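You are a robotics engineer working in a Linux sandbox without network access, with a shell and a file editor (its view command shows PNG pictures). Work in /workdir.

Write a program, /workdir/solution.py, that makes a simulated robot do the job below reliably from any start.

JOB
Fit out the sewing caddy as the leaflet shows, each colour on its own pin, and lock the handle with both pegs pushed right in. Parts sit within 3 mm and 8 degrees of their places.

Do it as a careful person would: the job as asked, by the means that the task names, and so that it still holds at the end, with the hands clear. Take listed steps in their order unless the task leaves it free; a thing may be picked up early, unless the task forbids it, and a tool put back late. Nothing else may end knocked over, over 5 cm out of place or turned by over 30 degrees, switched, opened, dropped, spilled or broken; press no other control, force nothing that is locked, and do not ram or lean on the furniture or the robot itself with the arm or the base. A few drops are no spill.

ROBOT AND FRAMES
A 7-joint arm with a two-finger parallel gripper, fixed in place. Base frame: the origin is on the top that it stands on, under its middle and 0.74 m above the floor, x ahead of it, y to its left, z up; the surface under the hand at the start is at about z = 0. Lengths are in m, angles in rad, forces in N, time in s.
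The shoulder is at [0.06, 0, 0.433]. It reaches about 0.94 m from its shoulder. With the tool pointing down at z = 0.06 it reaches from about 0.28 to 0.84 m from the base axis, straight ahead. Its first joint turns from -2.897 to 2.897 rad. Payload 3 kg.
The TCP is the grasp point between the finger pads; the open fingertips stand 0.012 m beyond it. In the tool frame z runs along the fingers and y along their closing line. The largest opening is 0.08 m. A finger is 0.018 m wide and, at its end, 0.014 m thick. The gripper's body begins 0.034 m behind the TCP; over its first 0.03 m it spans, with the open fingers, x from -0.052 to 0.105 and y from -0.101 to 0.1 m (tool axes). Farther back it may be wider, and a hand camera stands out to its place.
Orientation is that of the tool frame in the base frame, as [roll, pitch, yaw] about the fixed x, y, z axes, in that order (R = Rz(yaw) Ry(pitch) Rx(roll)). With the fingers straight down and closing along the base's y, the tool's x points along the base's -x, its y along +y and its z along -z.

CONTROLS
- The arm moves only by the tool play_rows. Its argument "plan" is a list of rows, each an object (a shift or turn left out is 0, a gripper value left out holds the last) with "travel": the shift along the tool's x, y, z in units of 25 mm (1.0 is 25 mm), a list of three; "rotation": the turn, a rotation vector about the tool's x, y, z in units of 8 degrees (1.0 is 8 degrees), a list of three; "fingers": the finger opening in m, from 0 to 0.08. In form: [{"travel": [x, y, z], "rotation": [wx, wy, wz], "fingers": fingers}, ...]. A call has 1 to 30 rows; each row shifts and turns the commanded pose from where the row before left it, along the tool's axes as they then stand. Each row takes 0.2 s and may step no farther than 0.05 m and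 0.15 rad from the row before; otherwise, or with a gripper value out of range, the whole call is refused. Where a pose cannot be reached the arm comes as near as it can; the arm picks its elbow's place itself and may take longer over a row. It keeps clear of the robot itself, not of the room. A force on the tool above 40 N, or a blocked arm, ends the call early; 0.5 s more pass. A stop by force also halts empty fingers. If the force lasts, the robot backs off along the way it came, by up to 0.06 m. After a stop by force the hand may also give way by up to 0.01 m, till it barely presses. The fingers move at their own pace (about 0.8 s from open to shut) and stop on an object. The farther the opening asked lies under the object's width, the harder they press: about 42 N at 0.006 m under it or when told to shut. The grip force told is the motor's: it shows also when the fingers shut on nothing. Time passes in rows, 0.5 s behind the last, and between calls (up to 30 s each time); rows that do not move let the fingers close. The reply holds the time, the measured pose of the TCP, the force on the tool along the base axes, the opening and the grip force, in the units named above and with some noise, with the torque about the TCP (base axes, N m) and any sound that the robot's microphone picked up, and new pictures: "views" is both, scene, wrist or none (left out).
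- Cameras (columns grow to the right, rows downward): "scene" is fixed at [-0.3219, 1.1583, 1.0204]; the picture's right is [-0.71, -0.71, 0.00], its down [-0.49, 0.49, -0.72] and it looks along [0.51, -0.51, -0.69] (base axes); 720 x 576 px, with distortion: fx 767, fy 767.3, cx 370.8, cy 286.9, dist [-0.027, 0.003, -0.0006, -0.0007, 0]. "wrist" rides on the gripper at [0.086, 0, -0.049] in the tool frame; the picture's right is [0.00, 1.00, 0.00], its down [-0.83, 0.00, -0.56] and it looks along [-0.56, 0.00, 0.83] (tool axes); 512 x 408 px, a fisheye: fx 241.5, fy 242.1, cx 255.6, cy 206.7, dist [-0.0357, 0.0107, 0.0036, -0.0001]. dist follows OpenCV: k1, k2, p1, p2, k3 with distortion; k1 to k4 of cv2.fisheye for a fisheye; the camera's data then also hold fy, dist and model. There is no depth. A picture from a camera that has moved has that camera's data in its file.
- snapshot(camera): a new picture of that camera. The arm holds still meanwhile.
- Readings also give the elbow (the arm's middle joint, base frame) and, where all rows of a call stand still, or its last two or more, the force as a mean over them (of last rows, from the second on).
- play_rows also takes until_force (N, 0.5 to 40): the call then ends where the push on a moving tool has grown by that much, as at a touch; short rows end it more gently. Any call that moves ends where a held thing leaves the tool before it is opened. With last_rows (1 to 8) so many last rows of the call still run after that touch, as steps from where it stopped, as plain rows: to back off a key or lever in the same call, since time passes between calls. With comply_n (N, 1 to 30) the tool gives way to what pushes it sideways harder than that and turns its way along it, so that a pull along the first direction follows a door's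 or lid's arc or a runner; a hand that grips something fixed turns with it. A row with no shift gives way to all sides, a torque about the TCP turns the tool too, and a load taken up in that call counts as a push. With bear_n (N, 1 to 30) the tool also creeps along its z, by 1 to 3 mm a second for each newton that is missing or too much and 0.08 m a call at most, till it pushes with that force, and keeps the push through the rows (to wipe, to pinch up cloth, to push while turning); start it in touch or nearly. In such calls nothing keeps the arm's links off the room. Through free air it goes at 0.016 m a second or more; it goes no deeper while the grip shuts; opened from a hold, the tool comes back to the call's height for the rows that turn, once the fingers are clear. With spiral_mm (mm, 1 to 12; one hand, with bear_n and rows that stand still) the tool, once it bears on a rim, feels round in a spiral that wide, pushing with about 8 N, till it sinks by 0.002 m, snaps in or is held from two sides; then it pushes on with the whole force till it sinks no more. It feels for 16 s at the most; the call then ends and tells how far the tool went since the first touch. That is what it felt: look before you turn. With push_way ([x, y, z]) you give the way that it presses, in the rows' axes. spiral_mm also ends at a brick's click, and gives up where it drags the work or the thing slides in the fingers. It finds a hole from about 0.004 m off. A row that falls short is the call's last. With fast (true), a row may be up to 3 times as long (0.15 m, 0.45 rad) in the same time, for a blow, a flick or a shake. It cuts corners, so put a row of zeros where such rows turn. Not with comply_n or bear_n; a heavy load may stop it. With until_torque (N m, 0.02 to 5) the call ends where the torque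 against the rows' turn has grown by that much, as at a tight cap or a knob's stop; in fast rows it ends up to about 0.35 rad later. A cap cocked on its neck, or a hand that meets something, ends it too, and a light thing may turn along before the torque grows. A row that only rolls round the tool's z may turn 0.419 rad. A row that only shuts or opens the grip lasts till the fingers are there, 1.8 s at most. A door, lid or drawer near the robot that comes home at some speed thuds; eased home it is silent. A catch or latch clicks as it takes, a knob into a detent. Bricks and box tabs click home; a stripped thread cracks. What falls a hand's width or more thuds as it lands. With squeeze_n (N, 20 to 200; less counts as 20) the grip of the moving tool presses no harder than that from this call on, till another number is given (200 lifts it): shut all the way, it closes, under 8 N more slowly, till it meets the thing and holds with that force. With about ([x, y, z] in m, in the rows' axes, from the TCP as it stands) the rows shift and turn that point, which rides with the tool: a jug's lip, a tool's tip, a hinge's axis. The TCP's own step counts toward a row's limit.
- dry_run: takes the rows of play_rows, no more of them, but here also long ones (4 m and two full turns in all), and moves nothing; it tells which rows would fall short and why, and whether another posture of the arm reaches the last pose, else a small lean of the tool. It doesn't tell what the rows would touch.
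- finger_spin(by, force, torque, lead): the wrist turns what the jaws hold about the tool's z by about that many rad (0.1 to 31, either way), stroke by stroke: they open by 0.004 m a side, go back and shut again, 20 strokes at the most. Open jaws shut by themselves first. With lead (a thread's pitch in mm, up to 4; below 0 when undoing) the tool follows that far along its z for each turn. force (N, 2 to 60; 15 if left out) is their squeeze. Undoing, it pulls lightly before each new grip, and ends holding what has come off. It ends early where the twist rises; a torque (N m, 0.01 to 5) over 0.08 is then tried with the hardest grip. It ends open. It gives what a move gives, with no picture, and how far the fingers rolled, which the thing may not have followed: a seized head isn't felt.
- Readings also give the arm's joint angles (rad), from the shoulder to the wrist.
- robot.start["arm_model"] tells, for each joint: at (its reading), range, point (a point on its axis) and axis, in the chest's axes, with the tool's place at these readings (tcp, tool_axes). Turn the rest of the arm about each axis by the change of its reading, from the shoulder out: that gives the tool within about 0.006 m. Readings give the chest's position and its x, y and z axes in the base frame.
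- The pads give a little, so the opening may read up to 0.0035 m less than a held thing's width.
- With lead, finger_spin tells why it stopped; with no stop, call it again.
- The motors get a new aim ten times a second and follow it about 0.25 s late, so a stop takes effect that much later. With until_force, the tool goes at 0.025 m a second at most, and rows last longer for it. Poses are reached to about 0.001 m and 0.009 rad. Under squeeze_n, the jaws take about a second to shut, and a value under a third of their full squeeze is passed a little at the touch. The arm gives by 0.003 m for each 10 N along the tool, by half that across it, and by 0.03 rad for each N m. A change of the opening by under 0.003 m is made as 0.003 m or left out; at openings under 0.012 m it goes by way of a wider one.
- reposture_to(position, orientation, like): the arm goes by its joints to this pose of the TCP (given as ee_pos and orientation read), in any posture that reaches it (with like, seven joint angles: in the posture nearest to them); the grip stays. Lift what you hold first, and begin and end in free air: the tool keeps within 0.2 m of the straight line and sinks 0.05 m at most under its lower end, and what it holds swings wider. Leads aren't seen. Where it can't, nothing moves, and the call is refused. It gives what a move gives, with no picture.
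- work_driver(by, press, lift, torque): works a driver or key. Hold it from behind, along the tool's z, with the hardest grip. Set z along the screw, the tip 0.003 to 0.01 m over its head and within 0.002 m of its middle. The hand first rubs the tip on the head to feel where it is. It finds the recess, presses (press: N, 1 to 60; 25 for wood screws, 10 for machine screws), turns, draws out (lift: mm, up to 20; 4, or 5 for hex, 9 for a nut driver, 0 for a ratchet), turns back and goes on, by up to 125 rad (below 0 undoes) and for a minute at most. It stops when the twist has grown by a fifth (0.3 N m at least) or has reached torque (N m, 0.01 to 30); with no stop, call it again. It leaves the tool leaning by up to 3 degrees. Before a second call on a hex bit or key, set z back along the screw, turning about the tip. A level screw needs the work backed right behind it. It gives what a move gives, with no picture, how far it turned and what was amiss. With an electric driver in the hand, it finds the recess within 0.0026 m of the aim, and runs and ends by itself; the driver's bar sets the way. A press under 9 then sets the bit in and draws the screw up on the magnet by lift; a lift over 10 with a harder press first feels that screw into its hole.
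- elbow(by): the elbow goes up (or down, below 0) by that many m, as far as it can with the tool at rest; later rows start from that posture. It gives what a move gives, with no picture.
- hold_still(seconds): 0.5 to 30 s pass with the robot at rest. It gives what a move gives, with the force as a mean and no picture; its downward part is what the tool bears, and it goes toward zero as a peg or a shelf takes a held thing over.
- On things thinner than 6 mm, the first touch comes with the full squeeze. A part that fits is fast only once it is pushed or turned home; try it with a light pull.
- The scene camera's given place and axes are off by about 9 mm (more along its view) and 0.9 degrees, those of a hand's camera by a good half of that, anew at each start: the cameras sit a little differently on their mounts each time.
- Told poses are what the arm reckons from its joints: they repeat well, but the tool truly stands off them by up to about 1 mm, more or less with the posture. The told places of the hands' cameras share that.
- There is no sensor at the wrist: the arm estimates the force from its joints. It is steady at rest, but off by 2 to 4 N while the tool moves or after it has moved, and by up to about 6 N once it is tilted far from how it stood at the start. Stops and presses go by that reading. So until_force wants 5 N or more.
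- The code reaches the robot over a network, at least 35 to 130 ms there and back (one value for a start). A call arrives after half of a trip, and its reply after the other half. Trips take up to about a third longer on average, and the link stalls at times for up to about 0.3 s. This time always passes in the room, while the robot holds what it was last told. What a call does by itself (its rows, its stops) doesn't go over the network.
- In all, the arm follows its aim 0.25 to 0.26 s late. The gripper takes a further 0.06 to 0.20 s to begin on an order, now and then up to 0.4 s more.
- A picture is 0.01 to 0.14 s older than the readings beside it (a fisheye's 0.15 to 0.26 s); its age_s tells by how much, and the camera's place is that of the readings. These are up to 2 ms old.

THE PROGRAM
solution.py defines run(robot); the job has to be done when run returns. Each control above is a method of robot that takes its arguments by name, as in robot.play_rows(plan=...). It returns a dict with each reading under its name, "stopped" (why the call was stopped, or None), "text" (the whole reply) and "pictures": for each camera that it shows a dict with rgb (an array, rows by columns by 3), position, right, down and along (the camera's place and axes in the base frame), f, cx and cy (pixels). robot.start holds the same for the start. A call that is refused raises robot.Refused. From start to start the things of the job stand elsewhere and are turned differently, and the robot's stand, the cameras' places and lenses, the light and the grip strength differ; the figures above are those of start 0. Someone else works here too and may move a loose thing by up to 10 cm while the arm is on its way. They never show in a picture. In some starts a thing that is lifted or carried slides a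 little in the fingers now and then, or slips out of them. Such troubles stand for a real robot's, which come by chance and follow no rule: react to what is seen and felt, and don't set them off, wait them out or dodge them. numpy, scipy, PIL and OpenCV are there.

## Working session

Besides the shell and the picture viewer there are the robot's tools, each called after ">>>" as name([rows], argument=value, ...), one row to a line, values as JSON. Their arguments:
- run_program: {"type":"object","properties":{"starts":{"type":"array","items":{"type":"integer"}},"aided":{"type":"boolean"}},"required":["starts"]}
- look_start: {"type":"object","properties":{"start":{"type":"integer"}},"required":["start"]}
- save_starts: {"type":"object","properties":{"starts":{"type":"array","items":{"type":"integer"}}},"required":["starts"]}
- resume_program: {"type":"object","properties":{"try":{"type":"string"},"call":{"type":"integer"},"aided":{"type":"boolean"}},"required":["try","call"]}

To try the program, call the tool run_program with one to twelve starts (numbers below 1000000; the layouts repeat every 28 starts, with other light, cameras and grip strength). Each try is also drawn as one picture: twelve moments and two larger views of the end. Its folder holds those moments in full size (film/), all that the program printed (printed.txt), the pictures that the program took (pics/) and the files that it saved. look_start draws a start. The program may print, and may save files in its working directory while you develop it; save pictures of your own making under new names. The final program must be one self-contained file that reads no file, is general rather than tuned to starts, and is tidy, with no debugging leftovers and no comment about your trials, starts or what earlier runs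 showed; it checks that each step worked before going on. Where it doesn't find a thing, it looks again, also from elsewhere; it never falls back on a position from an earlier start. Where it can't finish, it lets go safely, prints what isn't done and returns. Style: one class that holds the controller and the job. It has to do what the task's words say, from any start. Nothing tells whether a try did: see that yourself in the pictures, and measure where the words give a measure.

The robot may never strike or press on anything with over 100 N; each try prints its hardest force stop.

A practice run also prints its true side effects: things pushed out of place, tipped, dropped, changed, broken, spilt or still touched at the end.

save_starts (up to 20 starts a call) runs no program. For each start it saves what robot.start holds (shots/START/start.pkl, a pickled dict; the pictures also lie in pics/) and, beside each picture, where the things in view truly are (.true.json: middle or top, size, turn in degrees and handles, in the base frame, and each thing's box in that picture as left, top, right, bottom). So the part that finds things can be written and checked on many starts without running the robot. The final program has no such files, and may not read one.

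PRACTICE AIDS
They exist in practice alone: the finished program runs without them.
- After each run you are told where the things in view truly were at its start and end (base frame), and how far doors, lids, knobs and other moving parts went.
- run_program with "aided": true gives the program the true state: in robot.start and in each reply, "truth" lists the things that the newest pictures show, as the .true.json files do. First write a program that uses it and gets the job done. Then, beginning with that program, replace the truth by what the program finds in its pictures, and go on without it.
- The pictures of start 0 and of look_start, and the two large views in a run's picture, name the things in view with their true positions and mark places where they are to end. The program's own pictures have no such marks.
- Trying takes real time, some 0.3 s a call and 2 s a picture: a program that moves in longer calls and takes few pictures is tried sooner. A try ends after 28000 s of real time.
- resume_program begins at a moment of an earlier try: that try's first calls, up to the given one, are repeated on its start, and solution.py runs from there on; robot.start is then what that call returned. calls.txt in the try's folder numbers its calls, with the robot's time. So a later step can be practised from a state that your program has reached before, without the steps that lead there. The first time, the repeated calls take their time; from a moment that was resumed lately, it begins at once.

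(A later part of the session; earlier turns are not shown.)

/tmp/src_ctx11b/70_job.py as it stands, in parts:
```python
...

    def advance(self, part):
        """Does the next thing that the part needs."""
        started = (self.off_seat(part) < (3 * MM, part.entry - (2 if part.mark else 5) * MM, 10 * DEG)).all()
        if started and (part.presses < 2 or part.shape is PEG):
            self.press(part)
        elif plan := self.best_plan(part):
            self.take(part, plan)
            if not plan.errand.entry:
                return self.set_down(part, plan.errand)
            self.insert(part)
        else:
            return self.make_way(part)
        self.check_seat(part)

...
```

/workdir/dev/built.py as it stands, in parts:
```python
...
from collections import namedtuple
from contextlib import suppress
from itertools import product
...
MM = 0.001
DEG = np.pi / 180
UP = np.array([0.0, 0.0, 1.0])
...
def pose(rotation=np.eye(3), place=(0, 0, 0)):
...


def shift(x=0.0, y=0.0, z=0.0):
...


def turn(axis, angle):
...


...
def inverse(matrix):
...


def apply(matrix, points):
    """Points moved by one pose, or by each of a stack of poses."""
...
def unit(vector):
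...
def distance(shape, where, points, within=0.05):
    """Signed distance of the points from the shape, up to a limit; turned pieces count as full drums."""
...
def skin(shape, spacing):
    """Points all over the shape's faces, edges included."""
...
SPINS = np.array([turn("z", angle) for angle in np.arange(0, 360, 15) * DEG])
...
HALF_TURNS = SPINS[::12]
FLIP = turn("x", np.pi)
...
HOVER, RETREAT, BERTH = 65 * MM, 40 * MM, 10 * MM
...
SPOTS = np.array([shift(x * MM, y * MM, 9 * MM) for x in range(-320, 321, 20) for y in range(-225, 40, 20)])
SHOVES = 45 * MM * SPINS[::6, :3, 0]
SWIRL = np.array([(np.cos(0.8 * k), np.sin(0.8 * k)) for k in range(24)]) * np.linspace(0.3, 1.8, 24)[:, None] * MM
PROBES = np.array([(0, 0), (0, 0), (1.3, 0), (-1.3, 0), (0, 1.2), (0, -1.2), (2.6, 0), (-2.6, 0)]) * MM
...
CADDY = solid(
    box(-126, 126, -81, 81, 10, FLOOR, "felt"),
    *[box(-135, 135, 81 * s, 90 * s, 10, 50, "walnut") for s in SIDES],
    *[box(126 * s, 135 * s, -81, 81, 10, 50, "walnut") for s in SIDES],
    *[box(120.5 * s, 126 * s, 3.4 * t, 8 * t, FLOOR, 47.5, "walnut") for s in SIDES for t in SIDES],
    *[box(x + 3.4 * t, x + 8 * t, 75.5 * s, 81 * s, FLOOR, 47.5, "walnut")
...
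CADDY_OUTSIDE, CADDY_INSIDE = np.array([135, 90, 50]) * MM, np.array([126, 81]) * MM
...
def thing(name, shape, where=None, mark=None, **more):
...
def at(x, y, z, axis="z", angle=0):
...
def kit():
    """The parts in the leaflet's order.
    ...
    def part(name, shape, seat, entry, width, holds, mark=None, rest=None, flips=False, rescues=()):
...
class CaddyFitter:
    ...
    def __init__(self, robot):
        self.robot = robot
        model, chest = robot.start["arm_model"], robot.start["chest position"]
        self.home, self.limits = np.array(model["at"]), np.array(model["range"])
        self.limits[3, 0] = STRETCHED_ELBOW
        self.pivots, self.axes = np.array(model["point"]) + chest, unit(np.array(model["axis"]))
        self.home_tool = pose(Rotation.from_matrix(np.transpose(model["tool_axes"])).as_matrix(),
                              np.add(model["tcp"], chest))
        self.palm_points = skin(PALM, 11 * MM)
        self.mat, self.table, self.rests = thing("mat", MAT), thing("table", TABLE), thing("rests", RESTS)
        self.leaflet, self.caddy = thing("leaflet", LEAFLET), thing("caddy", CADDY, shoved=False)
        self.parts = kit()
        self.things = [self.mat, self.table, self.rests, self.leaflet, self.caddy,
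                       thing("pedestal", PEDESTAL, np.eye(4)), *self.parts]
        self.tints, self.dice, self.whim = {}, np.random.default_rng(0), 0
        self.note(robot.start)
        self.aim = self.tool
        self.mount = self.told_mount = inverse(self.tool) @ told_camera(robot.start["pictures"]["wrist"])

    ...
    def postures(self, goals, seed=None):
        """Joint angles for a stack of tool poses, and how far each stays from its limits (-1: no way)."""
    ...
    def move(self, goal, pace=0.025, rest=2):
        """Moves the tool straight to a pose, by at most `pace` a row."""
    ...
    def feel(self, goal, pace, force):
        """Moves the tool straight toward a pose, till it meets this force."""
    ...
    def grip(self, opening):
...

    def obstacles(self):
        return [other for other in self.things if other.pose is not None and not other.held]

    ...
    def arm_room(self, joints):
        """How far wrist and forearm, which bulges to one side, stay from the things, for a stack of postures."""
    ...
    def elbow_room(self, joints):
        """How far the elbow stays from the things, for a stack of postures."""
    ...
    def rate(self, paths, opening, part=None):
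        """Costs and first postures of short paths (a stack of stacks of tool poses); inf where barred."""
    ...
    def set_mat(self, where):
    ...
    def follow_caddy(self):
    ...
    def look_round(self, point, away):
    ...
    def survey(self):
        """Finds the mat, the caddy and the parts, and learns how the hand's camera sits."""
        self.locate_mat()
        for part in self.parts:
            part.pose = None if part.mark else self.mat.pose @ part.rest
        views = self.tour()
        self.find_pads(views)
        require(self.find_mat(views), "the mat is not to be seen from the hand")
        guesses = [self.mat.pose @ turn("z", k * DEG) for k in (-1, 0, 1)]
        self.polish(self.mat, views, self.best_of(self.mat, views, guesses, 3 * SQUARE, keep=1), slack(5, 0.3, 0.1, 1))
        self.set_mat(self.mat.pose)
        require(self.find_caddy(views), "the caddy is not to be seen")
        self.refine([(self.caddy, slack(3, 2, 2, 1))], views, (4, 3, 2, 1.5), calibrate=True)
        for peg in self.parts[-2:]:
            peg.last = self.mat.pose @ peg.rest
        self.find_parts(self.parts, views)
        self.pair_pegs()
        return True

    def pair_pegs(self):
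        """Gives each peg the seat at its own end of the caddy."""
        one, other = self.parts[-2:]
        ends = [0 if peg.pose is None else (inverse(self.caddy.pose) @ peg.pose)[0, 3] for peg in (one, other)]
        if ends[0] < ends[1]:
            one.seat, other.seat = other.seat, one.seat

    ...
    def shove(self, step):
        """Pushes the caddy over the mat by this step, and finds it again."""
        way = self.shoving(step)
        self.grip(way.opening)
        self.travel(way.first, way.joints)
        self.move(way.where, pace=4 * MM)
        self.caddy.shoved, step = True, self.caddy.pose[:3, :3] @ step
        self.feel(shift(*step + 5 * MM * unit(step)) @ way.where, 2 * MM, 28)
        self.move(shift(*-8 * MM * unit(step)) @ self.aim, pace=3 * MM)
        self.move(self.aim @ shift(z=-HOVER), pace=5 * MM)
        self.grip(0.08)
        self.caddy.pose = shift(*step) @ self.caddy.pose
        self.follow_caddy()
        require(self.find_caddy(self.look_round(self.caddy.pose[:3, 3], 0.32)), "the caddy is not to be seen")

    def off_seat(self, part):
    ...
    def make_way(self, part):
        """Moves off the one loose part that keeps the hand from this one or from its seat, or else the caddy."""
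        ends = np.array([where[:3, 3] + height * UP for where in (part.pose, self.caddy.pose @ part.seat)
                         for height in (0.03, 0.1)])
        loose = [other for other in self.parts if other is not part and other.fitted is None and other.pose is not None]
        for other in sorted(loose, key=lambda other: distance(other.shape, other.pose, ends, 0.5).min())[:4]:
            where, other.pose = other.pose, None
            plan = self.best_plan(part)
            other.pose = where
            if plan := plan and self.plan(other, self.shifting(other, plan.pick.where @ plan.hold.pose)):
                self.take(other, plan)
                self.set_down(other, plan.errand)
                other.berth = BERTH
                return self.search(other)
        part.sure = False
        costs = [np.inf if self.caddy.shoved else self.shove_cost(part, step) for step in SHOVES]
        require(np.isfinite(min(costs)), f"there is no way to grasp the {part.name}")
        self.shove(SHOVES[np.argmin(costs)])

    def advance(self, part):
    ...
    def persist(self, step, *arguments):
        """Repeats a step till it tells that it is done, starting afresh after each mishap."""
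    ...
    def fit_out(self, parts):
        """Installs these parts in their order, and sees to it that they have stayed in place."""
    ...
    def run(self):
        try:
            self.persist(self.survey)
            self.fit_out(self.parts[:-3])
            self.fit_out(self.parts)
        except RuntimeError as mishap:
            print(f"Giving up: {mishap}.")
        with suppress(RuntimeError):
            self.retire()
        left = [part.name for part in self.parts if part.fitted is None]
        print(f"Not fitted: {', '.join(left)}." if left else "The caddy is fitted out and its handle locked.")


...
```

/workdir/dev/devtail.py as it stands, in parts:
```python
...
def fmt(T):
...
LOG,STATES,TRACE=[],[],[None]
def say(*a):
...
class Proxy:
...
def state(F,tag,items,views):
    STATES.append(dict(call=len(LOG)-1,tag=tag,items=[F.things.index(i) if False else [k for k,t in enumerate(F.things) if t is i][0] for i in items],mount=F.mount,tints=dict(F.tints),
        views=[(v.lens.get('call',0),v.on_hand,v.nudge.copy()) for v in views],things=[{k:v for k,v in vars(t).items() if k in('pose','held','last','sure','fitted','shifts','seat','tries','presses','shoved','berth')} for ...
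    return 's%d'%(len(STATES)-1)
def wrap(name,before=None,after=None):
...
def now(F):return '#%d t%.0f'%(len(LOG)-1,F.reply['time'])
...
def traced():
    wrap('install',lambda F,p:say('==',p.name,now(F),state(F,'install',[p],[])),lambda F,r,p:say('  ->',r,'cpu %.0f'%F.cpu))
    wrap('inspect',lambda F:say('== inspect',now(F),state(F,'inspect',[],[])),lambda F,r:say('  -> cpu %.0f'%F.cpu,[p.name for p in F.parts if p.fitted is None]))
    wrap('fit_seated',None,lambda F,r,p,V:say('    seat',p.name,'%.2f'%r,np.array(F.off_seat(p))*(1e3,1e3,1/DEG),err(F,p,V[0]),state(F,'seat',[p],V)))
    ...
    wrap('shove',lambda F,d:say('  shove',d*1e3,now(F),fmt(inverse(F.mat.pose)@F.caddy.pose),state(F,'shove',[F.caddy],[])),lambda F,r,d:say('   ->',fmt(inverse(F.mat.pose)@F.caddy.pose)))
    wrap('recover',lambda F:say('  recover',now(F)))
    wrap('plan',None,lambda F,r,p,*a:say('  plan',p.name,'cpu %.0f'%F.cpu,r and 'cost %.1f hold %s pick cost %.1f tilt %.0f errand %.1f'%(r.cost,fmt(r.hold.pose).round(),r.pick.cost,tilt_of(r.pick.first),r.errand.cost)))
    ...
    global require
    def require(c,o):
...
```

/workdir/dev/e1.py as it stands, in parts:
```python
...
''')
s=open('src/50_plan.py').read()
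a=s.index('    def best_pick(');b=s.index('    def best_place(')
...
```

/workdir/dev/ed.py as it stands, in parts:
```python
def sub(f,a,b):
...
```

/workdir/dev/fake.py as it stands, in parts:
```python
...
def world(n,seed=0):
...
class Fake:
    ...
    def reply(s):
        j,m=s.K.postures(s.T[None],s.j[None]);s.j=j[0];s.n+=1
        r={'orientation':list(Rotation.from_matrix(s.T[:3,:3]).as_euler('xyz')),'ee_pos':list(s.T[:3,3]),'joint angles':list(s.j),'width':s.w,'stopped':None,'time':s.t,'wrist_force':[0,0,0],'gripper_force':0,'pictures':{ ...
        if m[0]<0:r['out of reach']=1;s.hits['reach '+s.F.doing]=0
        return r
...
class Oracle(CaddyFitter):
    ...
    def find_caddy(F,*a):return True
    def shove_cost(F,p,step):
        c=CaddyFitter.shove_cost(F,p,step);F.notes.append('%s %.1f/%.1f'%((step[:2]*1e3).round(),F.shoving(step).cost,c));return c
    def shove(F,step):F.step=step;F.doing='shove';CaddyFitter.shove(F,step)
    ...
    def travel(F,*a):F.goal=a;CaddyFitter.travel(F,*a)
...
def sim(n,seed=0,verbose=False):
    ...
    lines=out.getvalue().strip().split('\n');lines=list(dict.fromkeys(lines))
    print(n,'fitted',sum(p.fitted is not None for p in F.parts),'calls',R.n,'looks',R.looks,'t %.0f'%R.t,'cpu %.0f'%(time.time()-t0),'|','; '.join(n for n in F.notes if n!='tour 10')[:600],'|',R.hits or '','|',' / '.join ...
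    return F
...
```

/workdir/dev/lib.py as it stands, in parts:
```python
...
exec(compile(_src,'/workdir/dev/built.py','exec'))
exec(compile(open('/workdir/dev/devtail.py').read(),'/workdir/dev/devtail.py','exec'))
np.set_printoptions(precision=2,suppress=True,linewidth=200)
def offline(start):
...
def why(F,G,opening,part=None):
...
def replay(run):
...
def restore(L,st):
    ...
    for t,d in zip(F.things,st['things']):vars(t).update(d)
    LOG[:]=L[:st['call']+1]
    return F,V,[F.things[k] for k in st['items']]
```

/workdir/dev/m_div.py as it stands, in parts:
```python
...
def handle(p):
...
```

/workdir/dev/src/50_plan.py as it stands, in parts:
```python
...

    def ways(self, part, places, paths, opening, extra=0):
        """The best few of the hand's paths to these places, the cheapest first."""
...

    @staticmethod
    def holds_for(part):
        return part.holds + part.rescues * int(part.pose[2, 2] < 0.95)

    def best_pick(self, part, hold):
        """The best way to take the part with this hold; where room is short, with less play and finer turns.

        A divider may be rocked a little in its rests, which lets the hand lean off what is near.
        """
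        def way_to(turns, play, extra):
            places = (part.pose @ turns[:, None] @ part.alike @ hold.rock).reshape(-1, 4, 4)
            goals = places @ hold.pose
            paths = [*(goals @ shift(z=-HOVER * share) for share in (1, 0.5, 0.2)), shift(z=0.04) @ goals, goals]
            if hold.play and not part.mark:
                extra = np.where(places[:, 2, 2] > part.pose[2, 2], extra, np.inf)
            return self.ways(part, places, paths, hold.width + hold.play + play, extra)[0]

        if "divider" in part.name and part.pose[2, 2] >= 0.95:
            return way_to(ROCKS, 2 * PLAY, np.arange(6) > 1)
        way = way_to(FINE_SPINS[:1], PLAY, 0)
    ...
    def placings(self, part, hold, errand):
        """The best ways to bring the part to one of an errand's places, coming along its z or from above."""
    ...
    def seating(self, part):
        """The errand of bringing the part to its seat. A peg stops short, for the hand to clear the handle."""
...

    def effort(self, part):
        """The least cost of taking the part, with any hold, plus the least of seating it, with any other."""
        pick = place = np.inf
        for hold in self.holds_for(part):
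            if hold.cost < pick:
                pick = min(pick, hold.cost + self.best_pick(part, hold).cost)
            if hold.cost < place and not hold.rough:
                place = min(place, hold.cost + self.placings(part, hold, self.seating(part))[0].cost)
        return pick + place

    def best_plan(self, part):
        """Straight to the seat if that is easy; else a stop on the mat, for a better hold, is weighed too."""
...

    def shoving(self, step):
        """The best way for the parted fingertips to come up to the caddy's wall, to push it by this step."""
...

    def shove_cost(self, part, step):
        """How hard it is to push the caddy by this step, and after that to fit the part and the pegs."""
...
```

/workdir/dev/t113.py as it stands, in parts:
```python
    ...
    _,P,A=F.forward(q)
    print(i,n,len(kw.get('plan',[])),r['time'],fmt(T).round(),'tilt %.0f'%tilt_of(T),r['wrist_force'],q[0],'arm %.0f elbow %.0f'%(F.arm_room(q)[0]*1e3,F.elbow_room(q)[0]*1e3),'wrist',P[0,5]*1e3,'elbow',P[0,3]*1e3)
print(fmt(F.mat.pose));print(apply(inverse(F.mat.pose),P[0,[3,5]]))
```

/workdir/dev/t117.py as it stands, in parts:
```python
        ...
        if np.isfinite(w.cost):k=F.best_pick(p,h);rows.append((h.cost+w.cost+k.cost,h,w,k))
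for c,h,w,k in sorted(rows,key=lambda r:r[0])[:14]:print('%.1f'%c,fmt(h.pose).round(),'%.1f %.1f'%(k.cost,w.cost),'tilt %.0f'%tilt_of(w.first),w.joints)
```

```bash
cd /workdir/dev; cp -r src /tmp/src_ctx12a; python ed2.py <<'E'
sub('00_','from contextlib import suppress','from contextlib import contextmanager, suppress')
sub('15_','''SHOVES = 45 * MM * SPINS[::6, :3, 0]
''','''FARTHEST_SHOVE = 45 * MM
''')
sub('30_','thing("caddy", CADDY, shoved=False)','thing("caddy", CADDY, shoved=np.zeros(3))')
sub('30_','''        self.parts = kit()
''','''        self.parts = kit()
        self.handle, *self.pegs = self.parts[-3:]
''')
sub('45_','''        for peg in self.parts[-2:]:
''','''        for peg in self.pegs:
''')
sub('45_','''        one, other = self.parts[-2:]
        ends = [0 if peg.pose is None else (inverse(self.caddy.pose) @ peg.pose)[0, 3] for peg in (one, other)]
''','''        one, other = self.pegs
        ends = [0 if peg.pose is None else (inverse(self.caddy.pose) @ peg.pose)[0, 3] for peg in self.pegs]
''')
sub('50_','''    def ways(self, part,''','''    @contextmanager
    def supposing(self, item, **changes):
        """Lets a thing be otherwise while something is planned."""
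        kept = {name: getattr(item, name) for name in changes}
        vars(item).update(changes)
        self.follow_caddy()
        yield
        vars(item).update(kept)
        self.follow_caddy()

    def ways(self, part,''')
sub('50_','''        pick = place = np.inf
        for hold in self.holds_for(part):
            if hold.cost < pick:
                pick = min(pick, hold.cost + self.best_pick(part, hold).cost)
            if hold.cost < place and not hold.rough:
                place = min(place, hold.cost + self.placings(part, hold, self.seating(part))[0].cost)
        return pick + place
''','''        pick, place = 0 if part.pose is None else np.inf, np.inf
        for hold in part.holds if part.pose is None else self.holds_for(part):
            if hold.cost < pick:
                pick = min(pick, hold.cost + self.best_pick(part, hold).cost)
            if hold.cost < place and not hold.rough:
                place = min(place, hold.cost + self.placings(part, hold, self.seating(part))[0].cost)
        return pick + place
''')
s=open('src/50_plan.py').read();i=s.index('    def shove_cost(')
open('src/50_plan.py','w').write(s[:i]+'''    def outlook(self, part=None):
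        """How hard it is to fit the part, if one is given, and the pegs once the handle is in."""
        cost = self.effort(part) if part else 0
        with self.supposing(self.handle, pose=self.caddy.pose @ self.handle.seat):
            return cost + sum(min(self.effort(peg), 50) for peg in self.pegs
                              if np.isfinite(cost) and peg is not part and peg.fitted is None)

    def shove_cost(self, step, part):
        """How hard it is to push the caddy by this step, and to go on from there."""
        cost = self.shoving(step).cost if norm(step) > 8 * MM else np.inf
        with self.supposing(self.caddy, pose=self.caddy.pose @ shift(*step)):
            footprint = apply(self.caddy.pose, skin(CADDY, 8 * MM)) * (1, 1, 0) + 14 * MM * UP
            around = [self.rests, self.leaflet, *self.loose_parts()]
            free = all(distance(other.shape, other.pose, footprint).min() > 0 for other in around)
            return cost + self.outlook(part) if free and np.isfinite(cost) else np.inf

    def best_shove(self, part=None):
        """The least cost and the step of a push at one of the caddy's walls, as far as the caddy may be moved."""
        ways, done = SPINS[::6, :3, 0], self.caddy.shoved
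        lengths = np.sqrt(np.maximum((ways @ done) ** 2 - done @ done + FARTHEST_SHOVE ** 2, 0)) - ways @ done
        steps = ways * np.maximum(lengths, 0)[:, None]
        return min(((self.shove_cost(step, part), step) for step in steps), key=lambda pair: pair[0])
''')
sub('30_','''    def obstacles(self):''','''    def loose_parts(self):
        return [part for part in self.parts if part.pose is not None and part.fitted is None]

    def obstacles(self):''')
sub('60_','''        way = self.shoving(step)
        self.grip(way.opening)
        self.travel(way.first, way.joints)
        self.move(way.where, pace=4 * MM)
        self.caddy.shoved, step = True, self.caddy.pose[:3, :3] @ step
        self.feel(shift(*step + 5 * MM * unit(step)) @ way.where, 2 * MM, 28)
        self.move(shift(*-8 * MM * unit(step)) @ self.aim, pace=3 * MM)
        self.move(self.aim @ shift(z=-HOVER), pace=5 * MM)
        self.grip(0.08)
        self.caddy.pose = shift(*step) @ self.caddy.pose
        self.follow_caddy()
        require(self.find_caddy(self.look_round(self.caddy.pose[:3, 3], 0.32)), "the caddy is not to be seen")
''','''        way, start = self.shoving(step), self.caddy.pose
        ahead = start[:3, :3] @ unit(step)
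        self.grip(way.opening)
        self.travel(way.first, way.joints)
        self.move(way.where, pace=4 * MM)
        self.feel(shift(*(norm(step) + 6 * MM) * ahead) @ way.where, 2 * MM, 28)
        self.caddy.pose = start @ shift(*step)
        self.follow_caddy()
        try:
            self.move(shift(*-8 * MM * ahead) @ self.aim, pace=3 * MM)
            self.move(self.aim @ shift(z=-HOVER), pace=5 * MM)
            self.grip(0.08)
            require(self.find_caddy(self.look_round(self.caddy.pose[:3, 3], 0.32)), "the caddy is not to be seen")
        finally:
            self.caddy.shoved += (inverse(start) @ self.caddy.pose)[:3, 3]
''')
sub('70_','''        loose = [other for other in self.parts if other is not part and other.fitted is None and other.pose is not None]
''','''        loose = [other for other in self.loose_parts() if other is not part]
''')
sub('70_','''            where, other.pose = other.pose, None
            plan = self.best_plan(part)
            other.pose = where
''','''            with self.supposing(other, pose=None):
                plan = self.best_plan(part)
''')
sub('70_','''        costs = [np.inf if self.caddy.shoved else self.shove_cost(part, step) for step in SHOVES]
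        require(np.isfinite(min(costs)), f"there is no way to grasp the {part.name}")
        self.shove(SHOVES[np.argmin(costs)])
''','''        cost, step = self.best_shove(part)
        require(np.isfinite(cost), f"there is no way to grasp the {part.name}")
        self.shove(step)

    def make_room(self):
        """Pushes the caddy aside, while the handle is not yet in the way, if the pegs go in much more easily then."""
        with self.supposing(self.leaflet, berth=BERTH):
            staying = self.outlook()
            cost, step = self.best_shove() if staying > 30 else (np.inf, None)
        if cost < staying - 10:
            self.shove(step)
        return True
''')
sub('70_','''            self.fit_out(self.parts[:-3])
''','''            self.fit_out(self.parts[:-3])
            self.persist(self.make_room)
''')
E
sed -i "s/def shove_cost(F,p,step):/def shove_cost(F,step,p):/; s/c=CaddyFitter.shove_cost(F,p,step)/c=CaddyFitter.shove_cost(F,step,p)/" fake.py
python - <<'E'
s=open('/workdir/dev/devtail.py').read()
s=s.replace("things=[{k:v for k,v in vars(t).items()","things=[{k:__import__('copy').copy(v) for k,v in vars(t).items()")
s=s.replace("    wrap('recover',","    wrap('shove_cost',None,lambda F,r,d,p:say('    shove_cost',d*1e3,'%.1f cpu %.0f'%(r,F.cpu)))\n    wrap('make_room',lambda F:say('== room',now(F),state(F,'room',[],[])),lambda F,r:say('  -> cpu %.0f'%F.cpu))\n    wrap('recover',")
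open('/workdir/dev/devtail.py','w').write(s)
s=open('/workdir/dev/lib.py').read()
s=s.replace("    LOG[:]=L","    if np.ndim(F.caddy.shoved)==0:F.caddy.shoved=np.zeros(3)\n    LOG[:]=L")
open('/workdir/dev/lib.py','w').write(s)
E
cat > t122.py <<'E'
from lib import *
for run in sys.argv[1:]:
    L,S=replay(run);k=[k for k,s in enumerate(S) if s['tag']=='install' and s['items']==[19]][0]
    F,_,_=restore(L,S[k]);t=time.time()
    with F.supposing(F.leaflet,berth=BERTH):
        st=F.outlook();print(run,'stay %.1f'%st,'cpu %.0f'%(time.time()-t),flush=True)
        if st>30:
            for s in 45*MM*SPINS[::6,:3,0]:
                w=F.shoving(s);print('  ',s*1e3,'%.1f %.1f'%(F.shove_cost(s,None),w.cost),fmt(inverse(F.caddy.pose)@w.where),why(F,w.where,.04),'cpu %.0f'%(time.time()-t),flush=True)
E
OMP_NUM_THREADS=1 timeout 570 python t122.py 047_376 047_371 047_342 047_304 047_301 047_358| cut -c1-250; tail -1 /tmp/fakeA.txt | cut -c1-100
```

```text
047_376 stay 61.0 cpu 24
   [45.  0.  0.] inf inf [-156.71    0.     25.81   -0.    -40.    180.  ] m-1.00 q4 0.47 palm/mat -2@[ 10 101 -45]; palm/table -25@[-41 -17 -43]; palm/rests -2@[ 10 -10 -34]; palm/leaflet -31@[ 90 -10 -88]; palm/handle 7@[ 20  37 -55]; tips/mat -2@[
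   [ 0. 45.  0.] 65.9 0.2 [  -0.   -106.08   46.82  180.    -10.     90.  ] m0.68 q4 1.40  cpu 47
   [-45.   0.   0.] inf 0.1 [149.   0.  47. 180.   0.   0.] m0.80 q4 2.21  cpu 48
   [ -0. -45.   0.] inf 0.1 [ -0. 104.  47. 180.   0.  90.] m0.76 q4 2.28  cpu 49
047_371 stay 53.7 cpu 23
   [45.  0.  0.] 53.8 0.1 [-149.   -0.   47.  180.    0.    0.] m0.85 q4 2.13  cpu 46
   [ 0. 45.  0.] 19.1 2.1 [ -52. -104.   47.  180.    0.   90.] m0.50 q4 2.54  cpu 69
   [-45.   0.   0.] 29.8 2.1 [149.   0.  47. 180.   0. 180.] m0.22 q4 2.82  cpu 92
   [ -0. -45.   0.] 56.1 2.2 [  0.   101.92  46.82 180.    10.   -90.  ] m0.52 q4 2.42 tips/caddy 1@[10 36 -6] cpu 114
047_342 stay 56.9 cpu 18
   [45.  0.  0.] inf inf [-156.71    0.     25.81   -0.    -40.    180.  ] m-1.00 q4 0.47 palm/mat -1@[ 60  10 -96]; palm/table -25@[-20 101 -66]; palm/rests -2@[  0  63 -34]; palm/leaflet -37@[ 90 -10 -96]; palm/handle -1@[  20 -101  -45]; tips/mat 
   [ 0. 45.  0.] 58.9 0.3 [  -0.   -106.08   46.82  180.    -10.     90.  ] m0.82 q4 1.72  cpu 40
   [-45.   0.   0.] inf 0.1 [149.   0.  47. 180.   0.  -0.] m0.52 q4 2.32  cpu 41
   [ -0. -45.   0.] 53.3 0.1 [  0. 104.  47. 180.   0.  90.] m0.50 q4 2.54  cpu 58
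047_304 stay 11.2 cpu 13
047_301 stay 19.0 cpu 32
047_358 stay 12.1 cpu 24
26 fitted 16 calls 572 looks 122 t 1028 cpu 342 | handle 0+1.1(t10)+0.1+e7; DOWN [ 0 35] t0; thimble
```

```bash
cd /workdir/dev; cat > t124.py <<'E'
from lib import *
for run in sys.argv[1:]:
    L,S=replay(run);k=[k for k,s in enumerate(S) if s['tag']=='install' and s['items']==[19]][0]
    F,_,_=restore(L,S[k]);step=np.array([.045,0,0]);print(fmt(inverse(F.mat.pose)@F.caddy.pose),fmt(inverse(F.mat.pose)@F.handle.pose),F.handle.berth)
    wall = shift(*-unit(step) * CADDY_OUTSIDE + 35 * MM * UP)
    for lean in (-20,-10,0,10,20):
      for h in HALF_TURNS:
        g=F.caddy.pose@wall@at(-14,0,0)@turn('y',lean*DEG)@h@FLIP@shift(z=-.012);j=F.postures(g[None])[0]
        print(lean,why(F,g,.04),'arm %.0f elbow %.0f'%(F.arm_room(j)[0]*1e3,F.elbow_room(j)[0]*1e3),'%.1f'%F.rate(np.array([[g@shift(z=-HOVER),g]]),.04)[0][0])
E
OMP_NUM_THREADS=1 timeout 570 python t124.py 047_376 047_342| cut -c1-250
```

```text
[ -53.82 -168.35    8.9    -0.     -0.05  -76.21] [ 1.73 36.69  9.64  0.09  0.07 -0.33] 0.01
-20 m0.60 q4 1.24 palm/handle -5@[-20 -37 -87] arm 46 elbow 35 inf
-20 m0.60 q4 1.24 palm/leaflet -3@[108  13 -48]; palm/handle -5@[ 30  10 -88] arm 46 elbow 35 inf
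-10 m0.69 q4 1.43 palm/handle -6@[-41 -17 -80] arm 57 elbow 35 inf
-10 m0.69 q4 1.43 palm/handle -6@[ 20 101 -76] arm 57 elbow 35 inf
0 m0.74 q4 1.57 palm/handle -1@[-52 -17 -71] arm 58 elbow 35 inf
0 m0.74 q4 1.57 palm/handle -7@[ 60  10 -72] arm 58 elbow 35 inf
10 m0.76 q4 1.67 palm/red reel 6@[ 20 -42 -34]; tips/caddy 1@[ 10 -40  -6] arm 58 elbow 35 inf
10 m0.76 q4 1.67 palm/red reel 6@[-20  42 -34]; palm/pincushion 3@[-52 -17 -43]; palm/handle -6@[ 76   4 -59]; tips/caddy 1@[-10  31  -6] arm 58 elbow 35 inf
20 m0.74 q4 1.75 palm/long divider 1@[108  -4 -48]; palm/cross divider 3@[ 97  13 -48]; palm/red reel -1@[ 20 -42 -34]; palm/pincushion 6@[ 20  42 -45]; tips/caddy -2@[ 10 -40  -6] arm 58 elbow 35 inf
20 m0.74 q4 1.74 palm/red reel -1@[-20  42 -34]; palm/pincushion 2@[-52 -17 -43]; palm/handle -5@[ 87   4 -48]; tips/caddy -2@[-10  27  -6] arm 58 elbow 35 inf
[ -34.78 -166.52    5.18   -0.05    2.19  -92.94] [-59.74  35.06   9.87   0.11   0.06  -0.21] 0.01
-20 m0.88 q4 1.82 palm/handle -3@[-31 -17 -80] arm 51 elbow 35 inf
-20 m0.88 q4 1.82 palm/leaflet -3@[108 -13 -48]; palm/handle -3@[ 30  10 -80] arm 51 elbow 35 inf
-10 m0.92 q4 1.93 palm/handle -3@[-41  17 -80] arm 58 elbow 35 inf
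-10 m0.92 q4 1.93 palm/handle -3@[ 40 -10 -80] arm 58 elbow 35 inf
0 m0.90 q4 2.01 palm/handle -3@[-52  17 -71] arm 58 elbow 35 inf
0 m0.90 q4 2.00 palm/handle -3@[ 60 -10 -72] arm 58 elbow 35 inf
10 m0.76 q4 2.06 palm/red reel 7@[ 20 -42 -34]; tips/caddy 1@[ 10 -27  -6] arm 58 elbow 35 inf
10 m0.76 q4 2.06 palm/red reel 7@[-20  42 -34]; palm/pincushion 4@[-52 -17 -43]; palm/handle -3@[ 76  13 -59]; tips/caddy 1@[-10 -31  -6] arm 58 elbow 35 inf
20 m0.66 q4 2.10 palm/long divider 1@[108  -4 -48]; palm/cross divider 2@[ 97  13 -48]; palm/red reel -1@[ 20 -42 -34]; palm/pincushion 6@[ 20  42 -45]; tips/caddy -2@[ 10 -40  -6] arm 58 elbow 35 inf
20 m0.66 q4 2.10 palm/red reel -1@[-20  42 -34]; palm/pincushion 3@[-52 -17 -43]; palm/handle -2@[ 76 -13 -48]; tips/caddy -2@[-10 -36  -6] arm 58 elbow 35 inf
```

```bash
cd /workdir/dev; python ed2.py <<'E'
sub('50_','''    def supposing(self, item, **changes):
        """Lets a thing be otherwise while something is planned."""
        kept = {name: getattr(item, name) for name in changes}
        vars(item).update(changes)
        self.follow_caddy()
        yield
        vars(item).update(kept)
        self.follow_caddy()
''','''    def in_thought(self):
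        """Whatever is changed in the things meanwhile is only supposed."""
        kept = [dict(vars(item)) for item in self.things]
        yield
        for item, state in zip(self.things, kept):
            vars(item).update(state)
''')
s=open('src/50_plan.py').read();i=s.index('    def effort(');j=s.index('    def best_plan(')
s=s[:i]+'''    @staticmethod
    def cheapest(holds, way):
        """The least cost of any of the holds together with the way that goes with it."""
        least = np.inf
        for hold in holds:
            if hold.cost < least:
                least = min(least, hold.cost + way(hold).cost)
        return least

    def seating_effort(self, part):
        holds, errand = [hold for hold in part.holds + part.rescues if not hold.rough], self.seating(part)
        return self.cheapest(holds, lambda hold: self.placings(part, hold, errand)[0])

    def effort(self, part):
        """The least cost of taking the part, with any hold, plus the least of seating it, with any other."""
        holds = [] if part.pose is None else self.holds_for(part)
        return self.seating_effort(part) + (self.cheapest(holds, lambda hold: self.best_pick(part, hold)) if holds else 0)

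'''+s[j:]
i=s.index('    def outlook(');j=s.index('    def best_shove(')
s=s[:i]+'''    def peg_efforts(self, effort):
        """The efforts for the pegs that are still out, as they will be once everything else is in."""
        with self.in_thought():
            for part in self.parts[:-2]:
                part.fitted = part.seat
            self.follow_caddy()
            return [effort(peg) for peg in self.pegs if peg.fitted is None]

    def shove_cost(self, step, part):
        """How hard it is to push the caddy by this step, and after that to fit the part, if any, and the pegs."""
        cost = self.shoving(step).cost if norm(step) > 8 * MM else np.inf
        with self.in_thought():
            self.caddy.pose = self.caddy.pose @ shift(*step)
            self.follow_caddy()
            footprint = apply(self.caddy.pose, skin(CADDY, 8 * MM)) * (1, 1, 0) + 14 * MM * UP
            around = [self.rests, self.leaflet, *self.loose_parts()]
            if np.isinf(cost) or any(distance(other.shape, other.pose, footprint).min() < 0 for other in around):
                return np.inf
            cost += self.effort(part) if part else 0
            return cost + np.minimum(self.peg_efforts(self.effort), HOPELESS).sum() if np.isfinite(cost) else cost

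'''+s[j:]
open('src/50_plan.py','w').write(s)
sub('15_','''FARTHEST_SHOVE = 45 * MM
''','''FARTHEST_SHOVE = 45 * MM
HOPELESS = 50
''')
sub('30_','''        self.handle, *self.pegs = self.parts[-3:]
''','''        self.pegs = self.parts[-2:]
''')
sub('70_','''            with self.supposing(other, pose=None):
''','''            with self.in_thought():
                other.pose = None
''')
s=open('src/70_job.py').read();i=s.index('    def make_room(');j=s.index('    def advance(')
s=s[:i]+'''    def make_room(self):
        """Pushes the empty caddy aside if the hand would have too little room for a peg in the end."""
        with self.in_thought():
            self.leaflet.berth = BERTH
            cramped = np.isinf(self.peg_efforts(self.seating_effort)).any()
            cost, step = self.best_shove() if cramped else (np.inf, None)
        if cost < HOPELESS:
            self.shove(step)
        return True

'''+s[j:]
open('src/70_job.py','w').write(s)
sub('70_','''            self.fit_out(self.parts[:-3])
            self.persist(self.make_room)
''','''            self.persist(self.make_room)
            self.fit_out(self.parts[:-3])
''')
E
cat > t122.py <<'E'
from fake import *
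for n in eval(sys.argv[1]):
    st,M,C,W=world(n);F=offline(st);F.set_mat(M);F.caddy.pose=C;t=time.time()
    for k,p in enumerate(F.parts):p.pose=W[k]
    F.pair_pegs();e0=F.peg_efforts(F.seating_effort);F.leaflet.berth=BERTH;e=F.peg_efforts(F.seating_effort)
    print(n,np.array(e0),np.array(e),'cpu %.0f'%(time.time()-t),flush=True)
    if np.isinf(e).any():
        for s in 45*MM*SPINS[::6,:3,0]:
            w=F.shoving(s);print('  ',s*1e3,'%.1f %.1f'%(F.shove_cost(s,None),w.cost),fmt(inverse(F.caddy.pose)@w.where),why(F,w.where,.04)[:80],'cpu %.0f'%(time.time()-t),flush=True)
E
(OMP_NUM_THREADS=1 timeout 570 python t122.py "[12,18,24,1,11,14,7,20,0,2]" > /tmp/o1.txt &  OMP_NUM_THREADS=1 timeout 570 python t122.py "[6,15,19,25,3,4,5,8,9,10,13,16]" > /tmp/o2.txt; wait); cut -c1-220 /tmp/o1.txt /tmp/o2.txt
```

```text
12 [1.1 inf] [1.1 inf] cpu 18
   [45.  0.  0.] 14.0 0.1 [-149.    0.   47.  180.    0.  180.] m0.74 q4 1.56  cpu 39
   [ 0. 45.  0.] 20.5 0.1 [  -0. -104.   47.  180.    0.   90.] m0.74 q4 1.58  cpu 60
   [-45.   0.   0.] inf 0.1 [149.  -0.  47. 180.   0.   0.] m0.80 q4 2.21  cpu 61
   [ -0. -45.   0.] inf 0.1 [  0. 104.  47. 180.   0.  90.] m0.76 q4 2.27  cpu 62
18 [1.1 1.5] [1.1  2.19] cpu 16
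24 [2.88 1.1 ] [3.35 1.1 ] cpu 16
1 [1.1 1.4] [1.1 1.4] cpu 20
11 [1.4  1.17] [1.4  1.17] cpu 20
14 [1.1 1.4] [1.1 1.4] cpu 19
7 [1.1 1.1] [1.1 1.1] cpu 16
20 [1.1 1.1] [1.1 1.1] cpu 17
0 [1.1  1.41] [1.1  1.41] cpu 19
2 [1.1 1.1] [1.1 1.1] cpu 16
6 [4.93 1.1 ] [6.01 1.1 ] cpu 17
15 [1.1 1.1] [1.1 1.1] cpu 14
19 [2.86 2.88] [2.86 2.88] cpu 28
25 [1.1  2.88] [1.1  4.16] cpu 16
3 [1.1  1.41] [1.1  1.41] cpu 19
4 [1.1  1.41] [1.1  1.41] cpu 20
5 [1.1 1.1] [1.1 1.1] cpu 17
8 [1.1 1.1] [1.1 1.1] cpu 17
9 [1.1  1.57] [1.1  1.57] cpu 21
10 [1.1 1.1] [1.1 1.1] cpu 17
13 [1.1  1.41] [1.1  1.41] cpu 19
16 [1.1  1.41] [1.1  1.41] cpu 19
```

```bash
cd /workdir/dev; cat > t124.py <<'E'
from lib import *
L,S=replay('047_371');k=int(sys.argv[1])
F,_,(p,)=restore(L,S[k]);t=time.time();print(fmt(inverse(F.mat.pose)@F.caddy.pose),fmt(inverse(F.mat.pose)@p.pose),fmt(p.pose))
if k>207:F.caddy.shoved=np.array([-.035,0,0])
sc=F.shove_cost
def f(s,p):
    c=sc(s,p);w=F.shoving(s) if norm(s)>.008 else None;print('  ',s*1e3,'%.1f'%c,w and '%.1f %s'%(w.cost,fmt(inverse(F.caddy.pose)@w.where)),'cpu %.0f'%(time.time()-t),flush=True);return c
F.shove_cost=f;print(F.best_shove(p))
E
(OMP_NUM_THREADS=1 timeout 570 python t124.py 207 > /tmp/o1.txt &  OMP_NUM_THREADS=1 timeout 570 python t124.py 213 > /tmp/o2.txt; wait); cut -c1-220 /tmp/o1.txt /tmp/o2.txt
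```

```text
[  -0.29 -139.48    9.47    0.08   -0.04    0.05] [ 206.53 -252.61   17.59  178.32   88.38  -14.12] [ 165.52  143.26   17.17  178.98   88.4  -103.45]
   [45.  0.  0.] inf 3.8 [-155.     52.     45.39  180.    -30.      0.  ] cpu 13
   [ 0. 45.  0.] 37.4 2.4 [  -0.   -106.08   46.82  180.     10.    -90.  ] cpu 44
   [-45.   0.   0.] 31.7 4.4 [159.39  -0.    41.   180.   -60.   180.  ] cpu 77
   [ -0. -45.   0.] inf 0.1 [  0. 104.  47. 180.   0.  90.] cpu 93
(np.float64(31.722942301697106), array([-0.04,  0.  ,  0.  ]))
[ -34.92 -139.61    8.74    0.17   -0.08   -0.17] [ 206.42 -252.32   18.37  178.11   87.85  -14.02] [ 165.82  143.37   17.96  178.61   87.88 -103.52]
   [80.  0.  0.] inf 3.8 [-155.     52.     45.39  180.    -30.      0.  ] cpu 13
   [ 0.   28.28  0.  ] 41.1 1.6 [   0.   -106.08   46.82  180.     10.    -90.  ] cpu 45
   [-10.   0.   0.] 43.8 4.4 [159.39   0.    41.   180.   -60.   180.  ] cpu 78
   [ -0.   -28.28   0.  ] inf 0.1 [  0. 104.  47. 180.   0.  90.] cpu 93
(np.float64(41.054636409497334), array([0.  , 0.03, 0.  ]))
```

```bash
cd /workdir; awk '/== needle case/{f=1} /== bobbin/{f=0} f' runs/047_start342/trace.txt | cut -c1-170 | head -70; echo; awk '/== purple reel/{f=1} /== pincushion/{f=0} f' runs/047_start376/trace.txt | cut -c1-170 | head -90
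```

```text
== needle case #316 t767 s122
  search needle case #316 t767 s123
    found s124 cpu 9
      needle case 0.40 err[-1.3 -0.5  0.2] tilt 89/90
  plan needle case cpu 2 cost 6.1 hold [  6.   0.  66. 180.  45.   0.] pick cost 3.2 tilt 44 errand 0.0
  take needle case #330 t796 s125
    track needle case  0.40 err[-2.   0.1  0.1] tilt 89/90 s126
    width 21.2 force 35.8
  insert needle case #338 t824 s127
    track caddy  0.49 err[-1.  -0.9 -0.3] tilt 2/2 dyaw -0.0 s128
    track needle case held 0.64 err[-0.2 -1.1  0.7] tilt 3/2 s129
    track needle case held 0.65 err[ 0.6 -2.3 -0.3] tilt 4/1 s130
      #346 play_rows stopped in row 7: the force on the tool changed by as much as was aske  F [-0.5, 0.8, -0.2]
    track needle case held 0.63 err[ 1.6 -2.8 -0. ] tilt 2/3 s131
      #350 play_rows stopped in row 6: the force on the tool changed by as much as was aske  F [0.1, 0.6, -0.3]
    track needle case held 0.61 err[ 2.4 -3.1 -0.2] tilt 2/4 s132
      #354 play_rows stopped in row 7: the force on the tool changed by as much as was aske  F [-1.2, 0.6, 0.9]
    track needle case held 0.59 err[ 2.2 -2.9 -0.9] tilt 2/5 s133
      #358 play_rows stopped in row 7: the force on the tool changed by as much as was aske  F [-1.5, 1.1, 0.3]
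    track needle case held 0.59 err[ 2.3 -3.8 -0.8] tilt 1/6 s134
      #362 play_rows stopped in row 6: the force on the tool changed by as much as was aske  F [0.1, 1.0, 1.6]
    track needle case held 0.56 err[ 3.2 -4.4 -1. ] tilt 2/6 s135
      #366 play_rows stopped in row 6: the force on the tool changed by as much as was aske  F [-1.7, 0.7, 0.0]
    track needle case held 0.54 err[ 3.3 -4.4 -0.9] tilt 2/6 s136
      #370 play_rows stopped in row 7: the force on the tool changed by as much as was aske  F [-1.2, 1.8, 0.5]
    track caddy  0.51 err[-1.  -0.8 -0.3] tilt 2/2 dyaw -0.1 s137
    track needle case held 0.51 err[ 3.1 -4.3 -0.6] tilt 2/7 s138
      #374 play_rows stopped in row 6: the force on the tool changed by as much as was aske  F [-0.1, 1.7, 1.4]
  recover #375 t886
  set_down needle case #375 t886 s139
    track needle case held 0.51 err[-3.5 -5.6 -0.6] tilt 1/7 s140
    release #381 t925 off [282.  -20.5   2.7] F [-1.5, -0.7, 3.7]
== needle case #385 t933 s141
  search needle case #385 t933 s142
    found s143 cpu 3
      needle case 0.61 err[-0.8 -0.3  0.2] tilt 0/0
  plan needle case cpu 1 cost 0.3 hold [  0.   0.  60. 180.   0.   0.] pick cost 0.3 tilt 0 errand 0.0
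  take needle case #398 t964 s144
    track needle case  0.61 err[-0.8  0.   0.2] tilt 0/0 s145
    width 22.0 force 35.8
  insert needle case #406 t989 s146
    track caddy  0.56 err[-1.4 -1.  -0.2] tilt 2/2 dyaw 0.0 s147
    track needle case held 0.53 err[-1.2 -1.3  0.5] tilt 2/2 s148
    track caddy  0.53 err[-1.6 -1.2 -0.3] tilt 2/2 dyaw 0.1 s149
    track needle case held 0.53 err[-1.7 -1.1 -0.1] tilt 2/2 s150
    release #414 t1012 off [0.5 0.3 0.3] F [1.1, -1.6, 1.6]
    track caddy  0.54 err[-1.4 -1.  -0.3] tilt 2/2 dyaw 0.0 s151
    seat needle case 0.40 [0.3 1.1 1.3] err[-0.5 -0.4  0.5] tilt 3/2 s152
  -> True cpu 13

== purple reel #258 t638 s96
  plan purple reel cpu 0 cost 0.1 hold [  0.   0.  42. 180.   0.   0.] pick cost 0.1 tilt 0 errand 0.0
  take purple reel #258 t638 s97
    track purple reel  0.65 err[-0.8 -1.1  0.3] tilt 0/0 s98
    width 28.4 force 28.2
  insert purple reel #267 t657 s99
      #268 play_rows stopped in row 3: the held thing left the tool; the commanded pose is   F [-0.4, 0.0, 0.5]
    LOSE purple reel slipped out of the fingers #268 t661 s100
  recover #268 t661
== purple reel #268 t661 s101
  search purple reel #268 t661 s102
    found s103 cpu 3
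      purple reel 0.61 err[-0.9 -0.3  0. ] tilt 0/0
  plan purple reel cpu 0 cost 0.2 hold [  0.   0.  42. 180.   0.   0.] pick cost 0.1 tilt 0 errand 0.0
  take purple reel #281 t690 s104
    track purple reel  0.64 err[-1.  -0.3  0.1] tilt 0/0 s105
    LOSE purple reel did not come between the fingers #288 t708 s106
  recover #288 t708
== purple reel #290 t712 s107
  search purple reel #290 t712 s108
    found s109 cpu 5
      purple reel 0.57 err[-1.  -0.2  0. ] tilt 180/0
  plan purple reel cpu 0 cost 0.2 hold [  0.   0.  42. 180.   0.   0.] pick cost 0.0 tilt 0 errand 0.0
  take purple reel #303 t743 s110
    track purple reel  0.59 err[-1.1 -0.2  0.1] tilt 180/0 s111
    width 29.0 force 28.0
  insert purple reel #311 t766 s112
      #312 play_rows stopped in row 3: the held thing left the tool; the commanded pose is   F [-1.1, -0.5, -0.1]
    LOSE purple reel slipped out of the fingers #312 t769 s113
  recover #312 t769
== purple reel #312 t769 s114
  search purple reel #312 t769 s115
    found s116 cpu 5
      purple reel 0.49 err[-0.1 -0.9 -0.8] tilt 90/90
  plan purple reel cpu 3 cost 12.2 hold [ -8.   0.  47. 180. -70.   0.] pick cost 4.2 tilt 20 errand 0.0
  plan purple reel cpu 4 cost 11.9 hold [ -7.   0.  48. 180. -60.   0.] pick cost 6.5 tilt 30 errand 0.0
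  take purple reel #325 t798 s117
    track purple reel  0.53 err[-0.1 -0.5 -0.7] tilt 90/90 s118
    width 28.1 force 27.9
  insert purple reel #333 t831 s119
    track caddy  0.57 err[-1.2 -0.  -0.2] tilt 0/0 dyaw -0.2 s120
    track purple reel held 0.60 err[-1.9 -1.6  0.1] tilt 1/0 s121
    track caddy  0.57 err[-1.3  0.1 -0.3] tilt 0/0 dyaw -0.2 s122
    track purple reel held 0.60 err[-1.9 -0.9  0.2] tilt 1/1 s123
      #341 play_rows stopped in row 28: the force on the tool changed by as much as was ask  F [-0.1, -0.1, 2.4]
    release #341 t854 off [0.5 1.1 0.2] F [-0.1, -0.1, 2.4]
    track caddy  0.58 err[-1.5  0.2 -0.4] tilt 0/0 dyaw -0.2 s124
    seat purple reel 0.46 [0.5 0.9 1.3] err[-0.8 -0.9  0.3] tilt 1/0 s125
  -> True cpu 24
```

```bash
cd /workdir/dev; cat > t125.py <<'E'
from lib import *
L,S=replay(sys.argv[1])
for n in range(int(sys.argv[2]),int(sys.argv[3])+1):
    nm,kw,r=L[n];print(n,nm,len(kw.get('plan',[])),kw.get('plan',[{}])[0].get('fingers'),r.get('time'),r.get('ee_pos'),r.get('width'),r.get('gripper_force'),r.get('wrist_force'),(r.get('stopped') or '')[:60])
E
OMP_NUM_THREADS=1 python t125.py 047_376 284 290; grep -n "REFUSED\|FAIL\|out of reach" /workdir/runs/047_*/trace.txt | grep -v "no way to grasp" | cut -c1-200 | head -20; grep -h "^END" /workdir/runs/047_*/trace.txt
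```

```text
284 play_rows 3 None 700.1 [0.295, 0.2977, 0.1161] 0.036 0.0 [-0.1, 1.3, 1.5] 
285 play_rows 2 None 701.1 [0.2951, 0.2977, 0.1161] 0.036 0.0 [-0.1, 1.2, 1.5] 
286 play_rows 3 None 702.4 [0.2946, 0.2973, 0.0833] 0.036 0.0 [-0.3, 0.4, 2.4] 
287 play_rows 19 None 706.9 [0.2951, 0.298, 0.0513] 0.036 0.1 [-1.5, 0.6, 2.6] 
288 play_rows 1 0.0 708.1 [0.2951, 0.298, 0.0514] 0.0 21.9 [-1.6, 0.6, 2.6] 
289 play_rows 1 0.007 709.1 [0.2951, 0.298, 0.0513] 0.0061 0.0 [-1.6, 0.6, 2.6] 
290 play_rows 13 None 712.4 [0.2948, 0.2973, 0.0909] 0.0061 0.2 [-0.7, 1.3, -0.7] 
/workdir/runs/047_start301/trace.txt:267:      #424 play_rows  ['out of reach, approached as far as the arm can'] F [-1.3, 1.4, -0.5]
/workdir/runs/047_start301/trace.txt:268:      REFUSED reposture_to it found no way there; nothing moved
/workdir/runs/047_start301/trace.txt:269:      REFUSED reposture_to it found no way there; nothing moved
/workdir/runs/047_start301/trace.txt:270:      REFUSED reposture_to it found no way there; nothing moved
/workdir/runs/047_start301/trace.txt:271:      REFUSED reposture_to it found no way there; nothing moved
/workdir/runs/047_start304/trace.txt:344:      REFUSED reposture_to it found no way there; nothing moved
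/workdir/runs/047_start304/trace.txt:345:      REFUSED reposture_to it found no way there; nothing moved
/workdir/runs/047_start304/trace.txt:346:      REFUSED reposture_to it found no way there; nothing moved
/workdir/runs/047_start304/trace.txt:347:      REFUSED reposture_to it found no way there; nothing moved
/workdir/runs/047_start304/trace.txt:348:      REFUSED reposture_to it found no way there; nothing moved
/workdir/runs/047_start304/trace.txt:349:      REFUSED reposture_to it found no way there; nothing moved
/workdir/runs/047_start304/trace.txt:350:      REFUSED reposture_to it found no way there; nothing moved
/workdir/runs/047_start304/trace.txt:351:      REFUSED reposture_to it found no way there; nothing moved
/workdir/runs/047_start304/trace.txt:352:      REFUSED reposture_to it found no way there; nothing moved
/workdir/runs/047_start304/trace.txt:353:      REFUSED reposture_to it found no way there; nothing moved
/workdir/runs/047_start304/trace.txt:354:      REFUSED reposture_to it found no way there; nothing moved
/workdir/runs/047_start304/trace.txt:355:      REFUSED reposture_to it found no way there; nothing moved
/workdir/runs/047_start304/trace.txt:361:      REFUSED reposture_to it found no way there; nothing moved
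/workdir/runs/047_start304/trace.txt:362:      REFUSED reposture_to it found no way there; nothing moved
/workdir/runs/047_start304/trace.txt:363:      REFUSED reposture_to it found no way there; nothing moved
END #532 t1265 cpu 319 rss 1008
END #671 t1630 cpu 472 rss 1001
END #549 t1360 cpu 374 rss 1006
END #668 t1735 cpu 551 rss 1033
END #622 t1518 cpu 396 rss 1025
END #591 t1538 cpu 417 rss 1009
END #746 t1921 cpu 684 rss 1010
END #913 t2479 cpu 788 rss 1001
```

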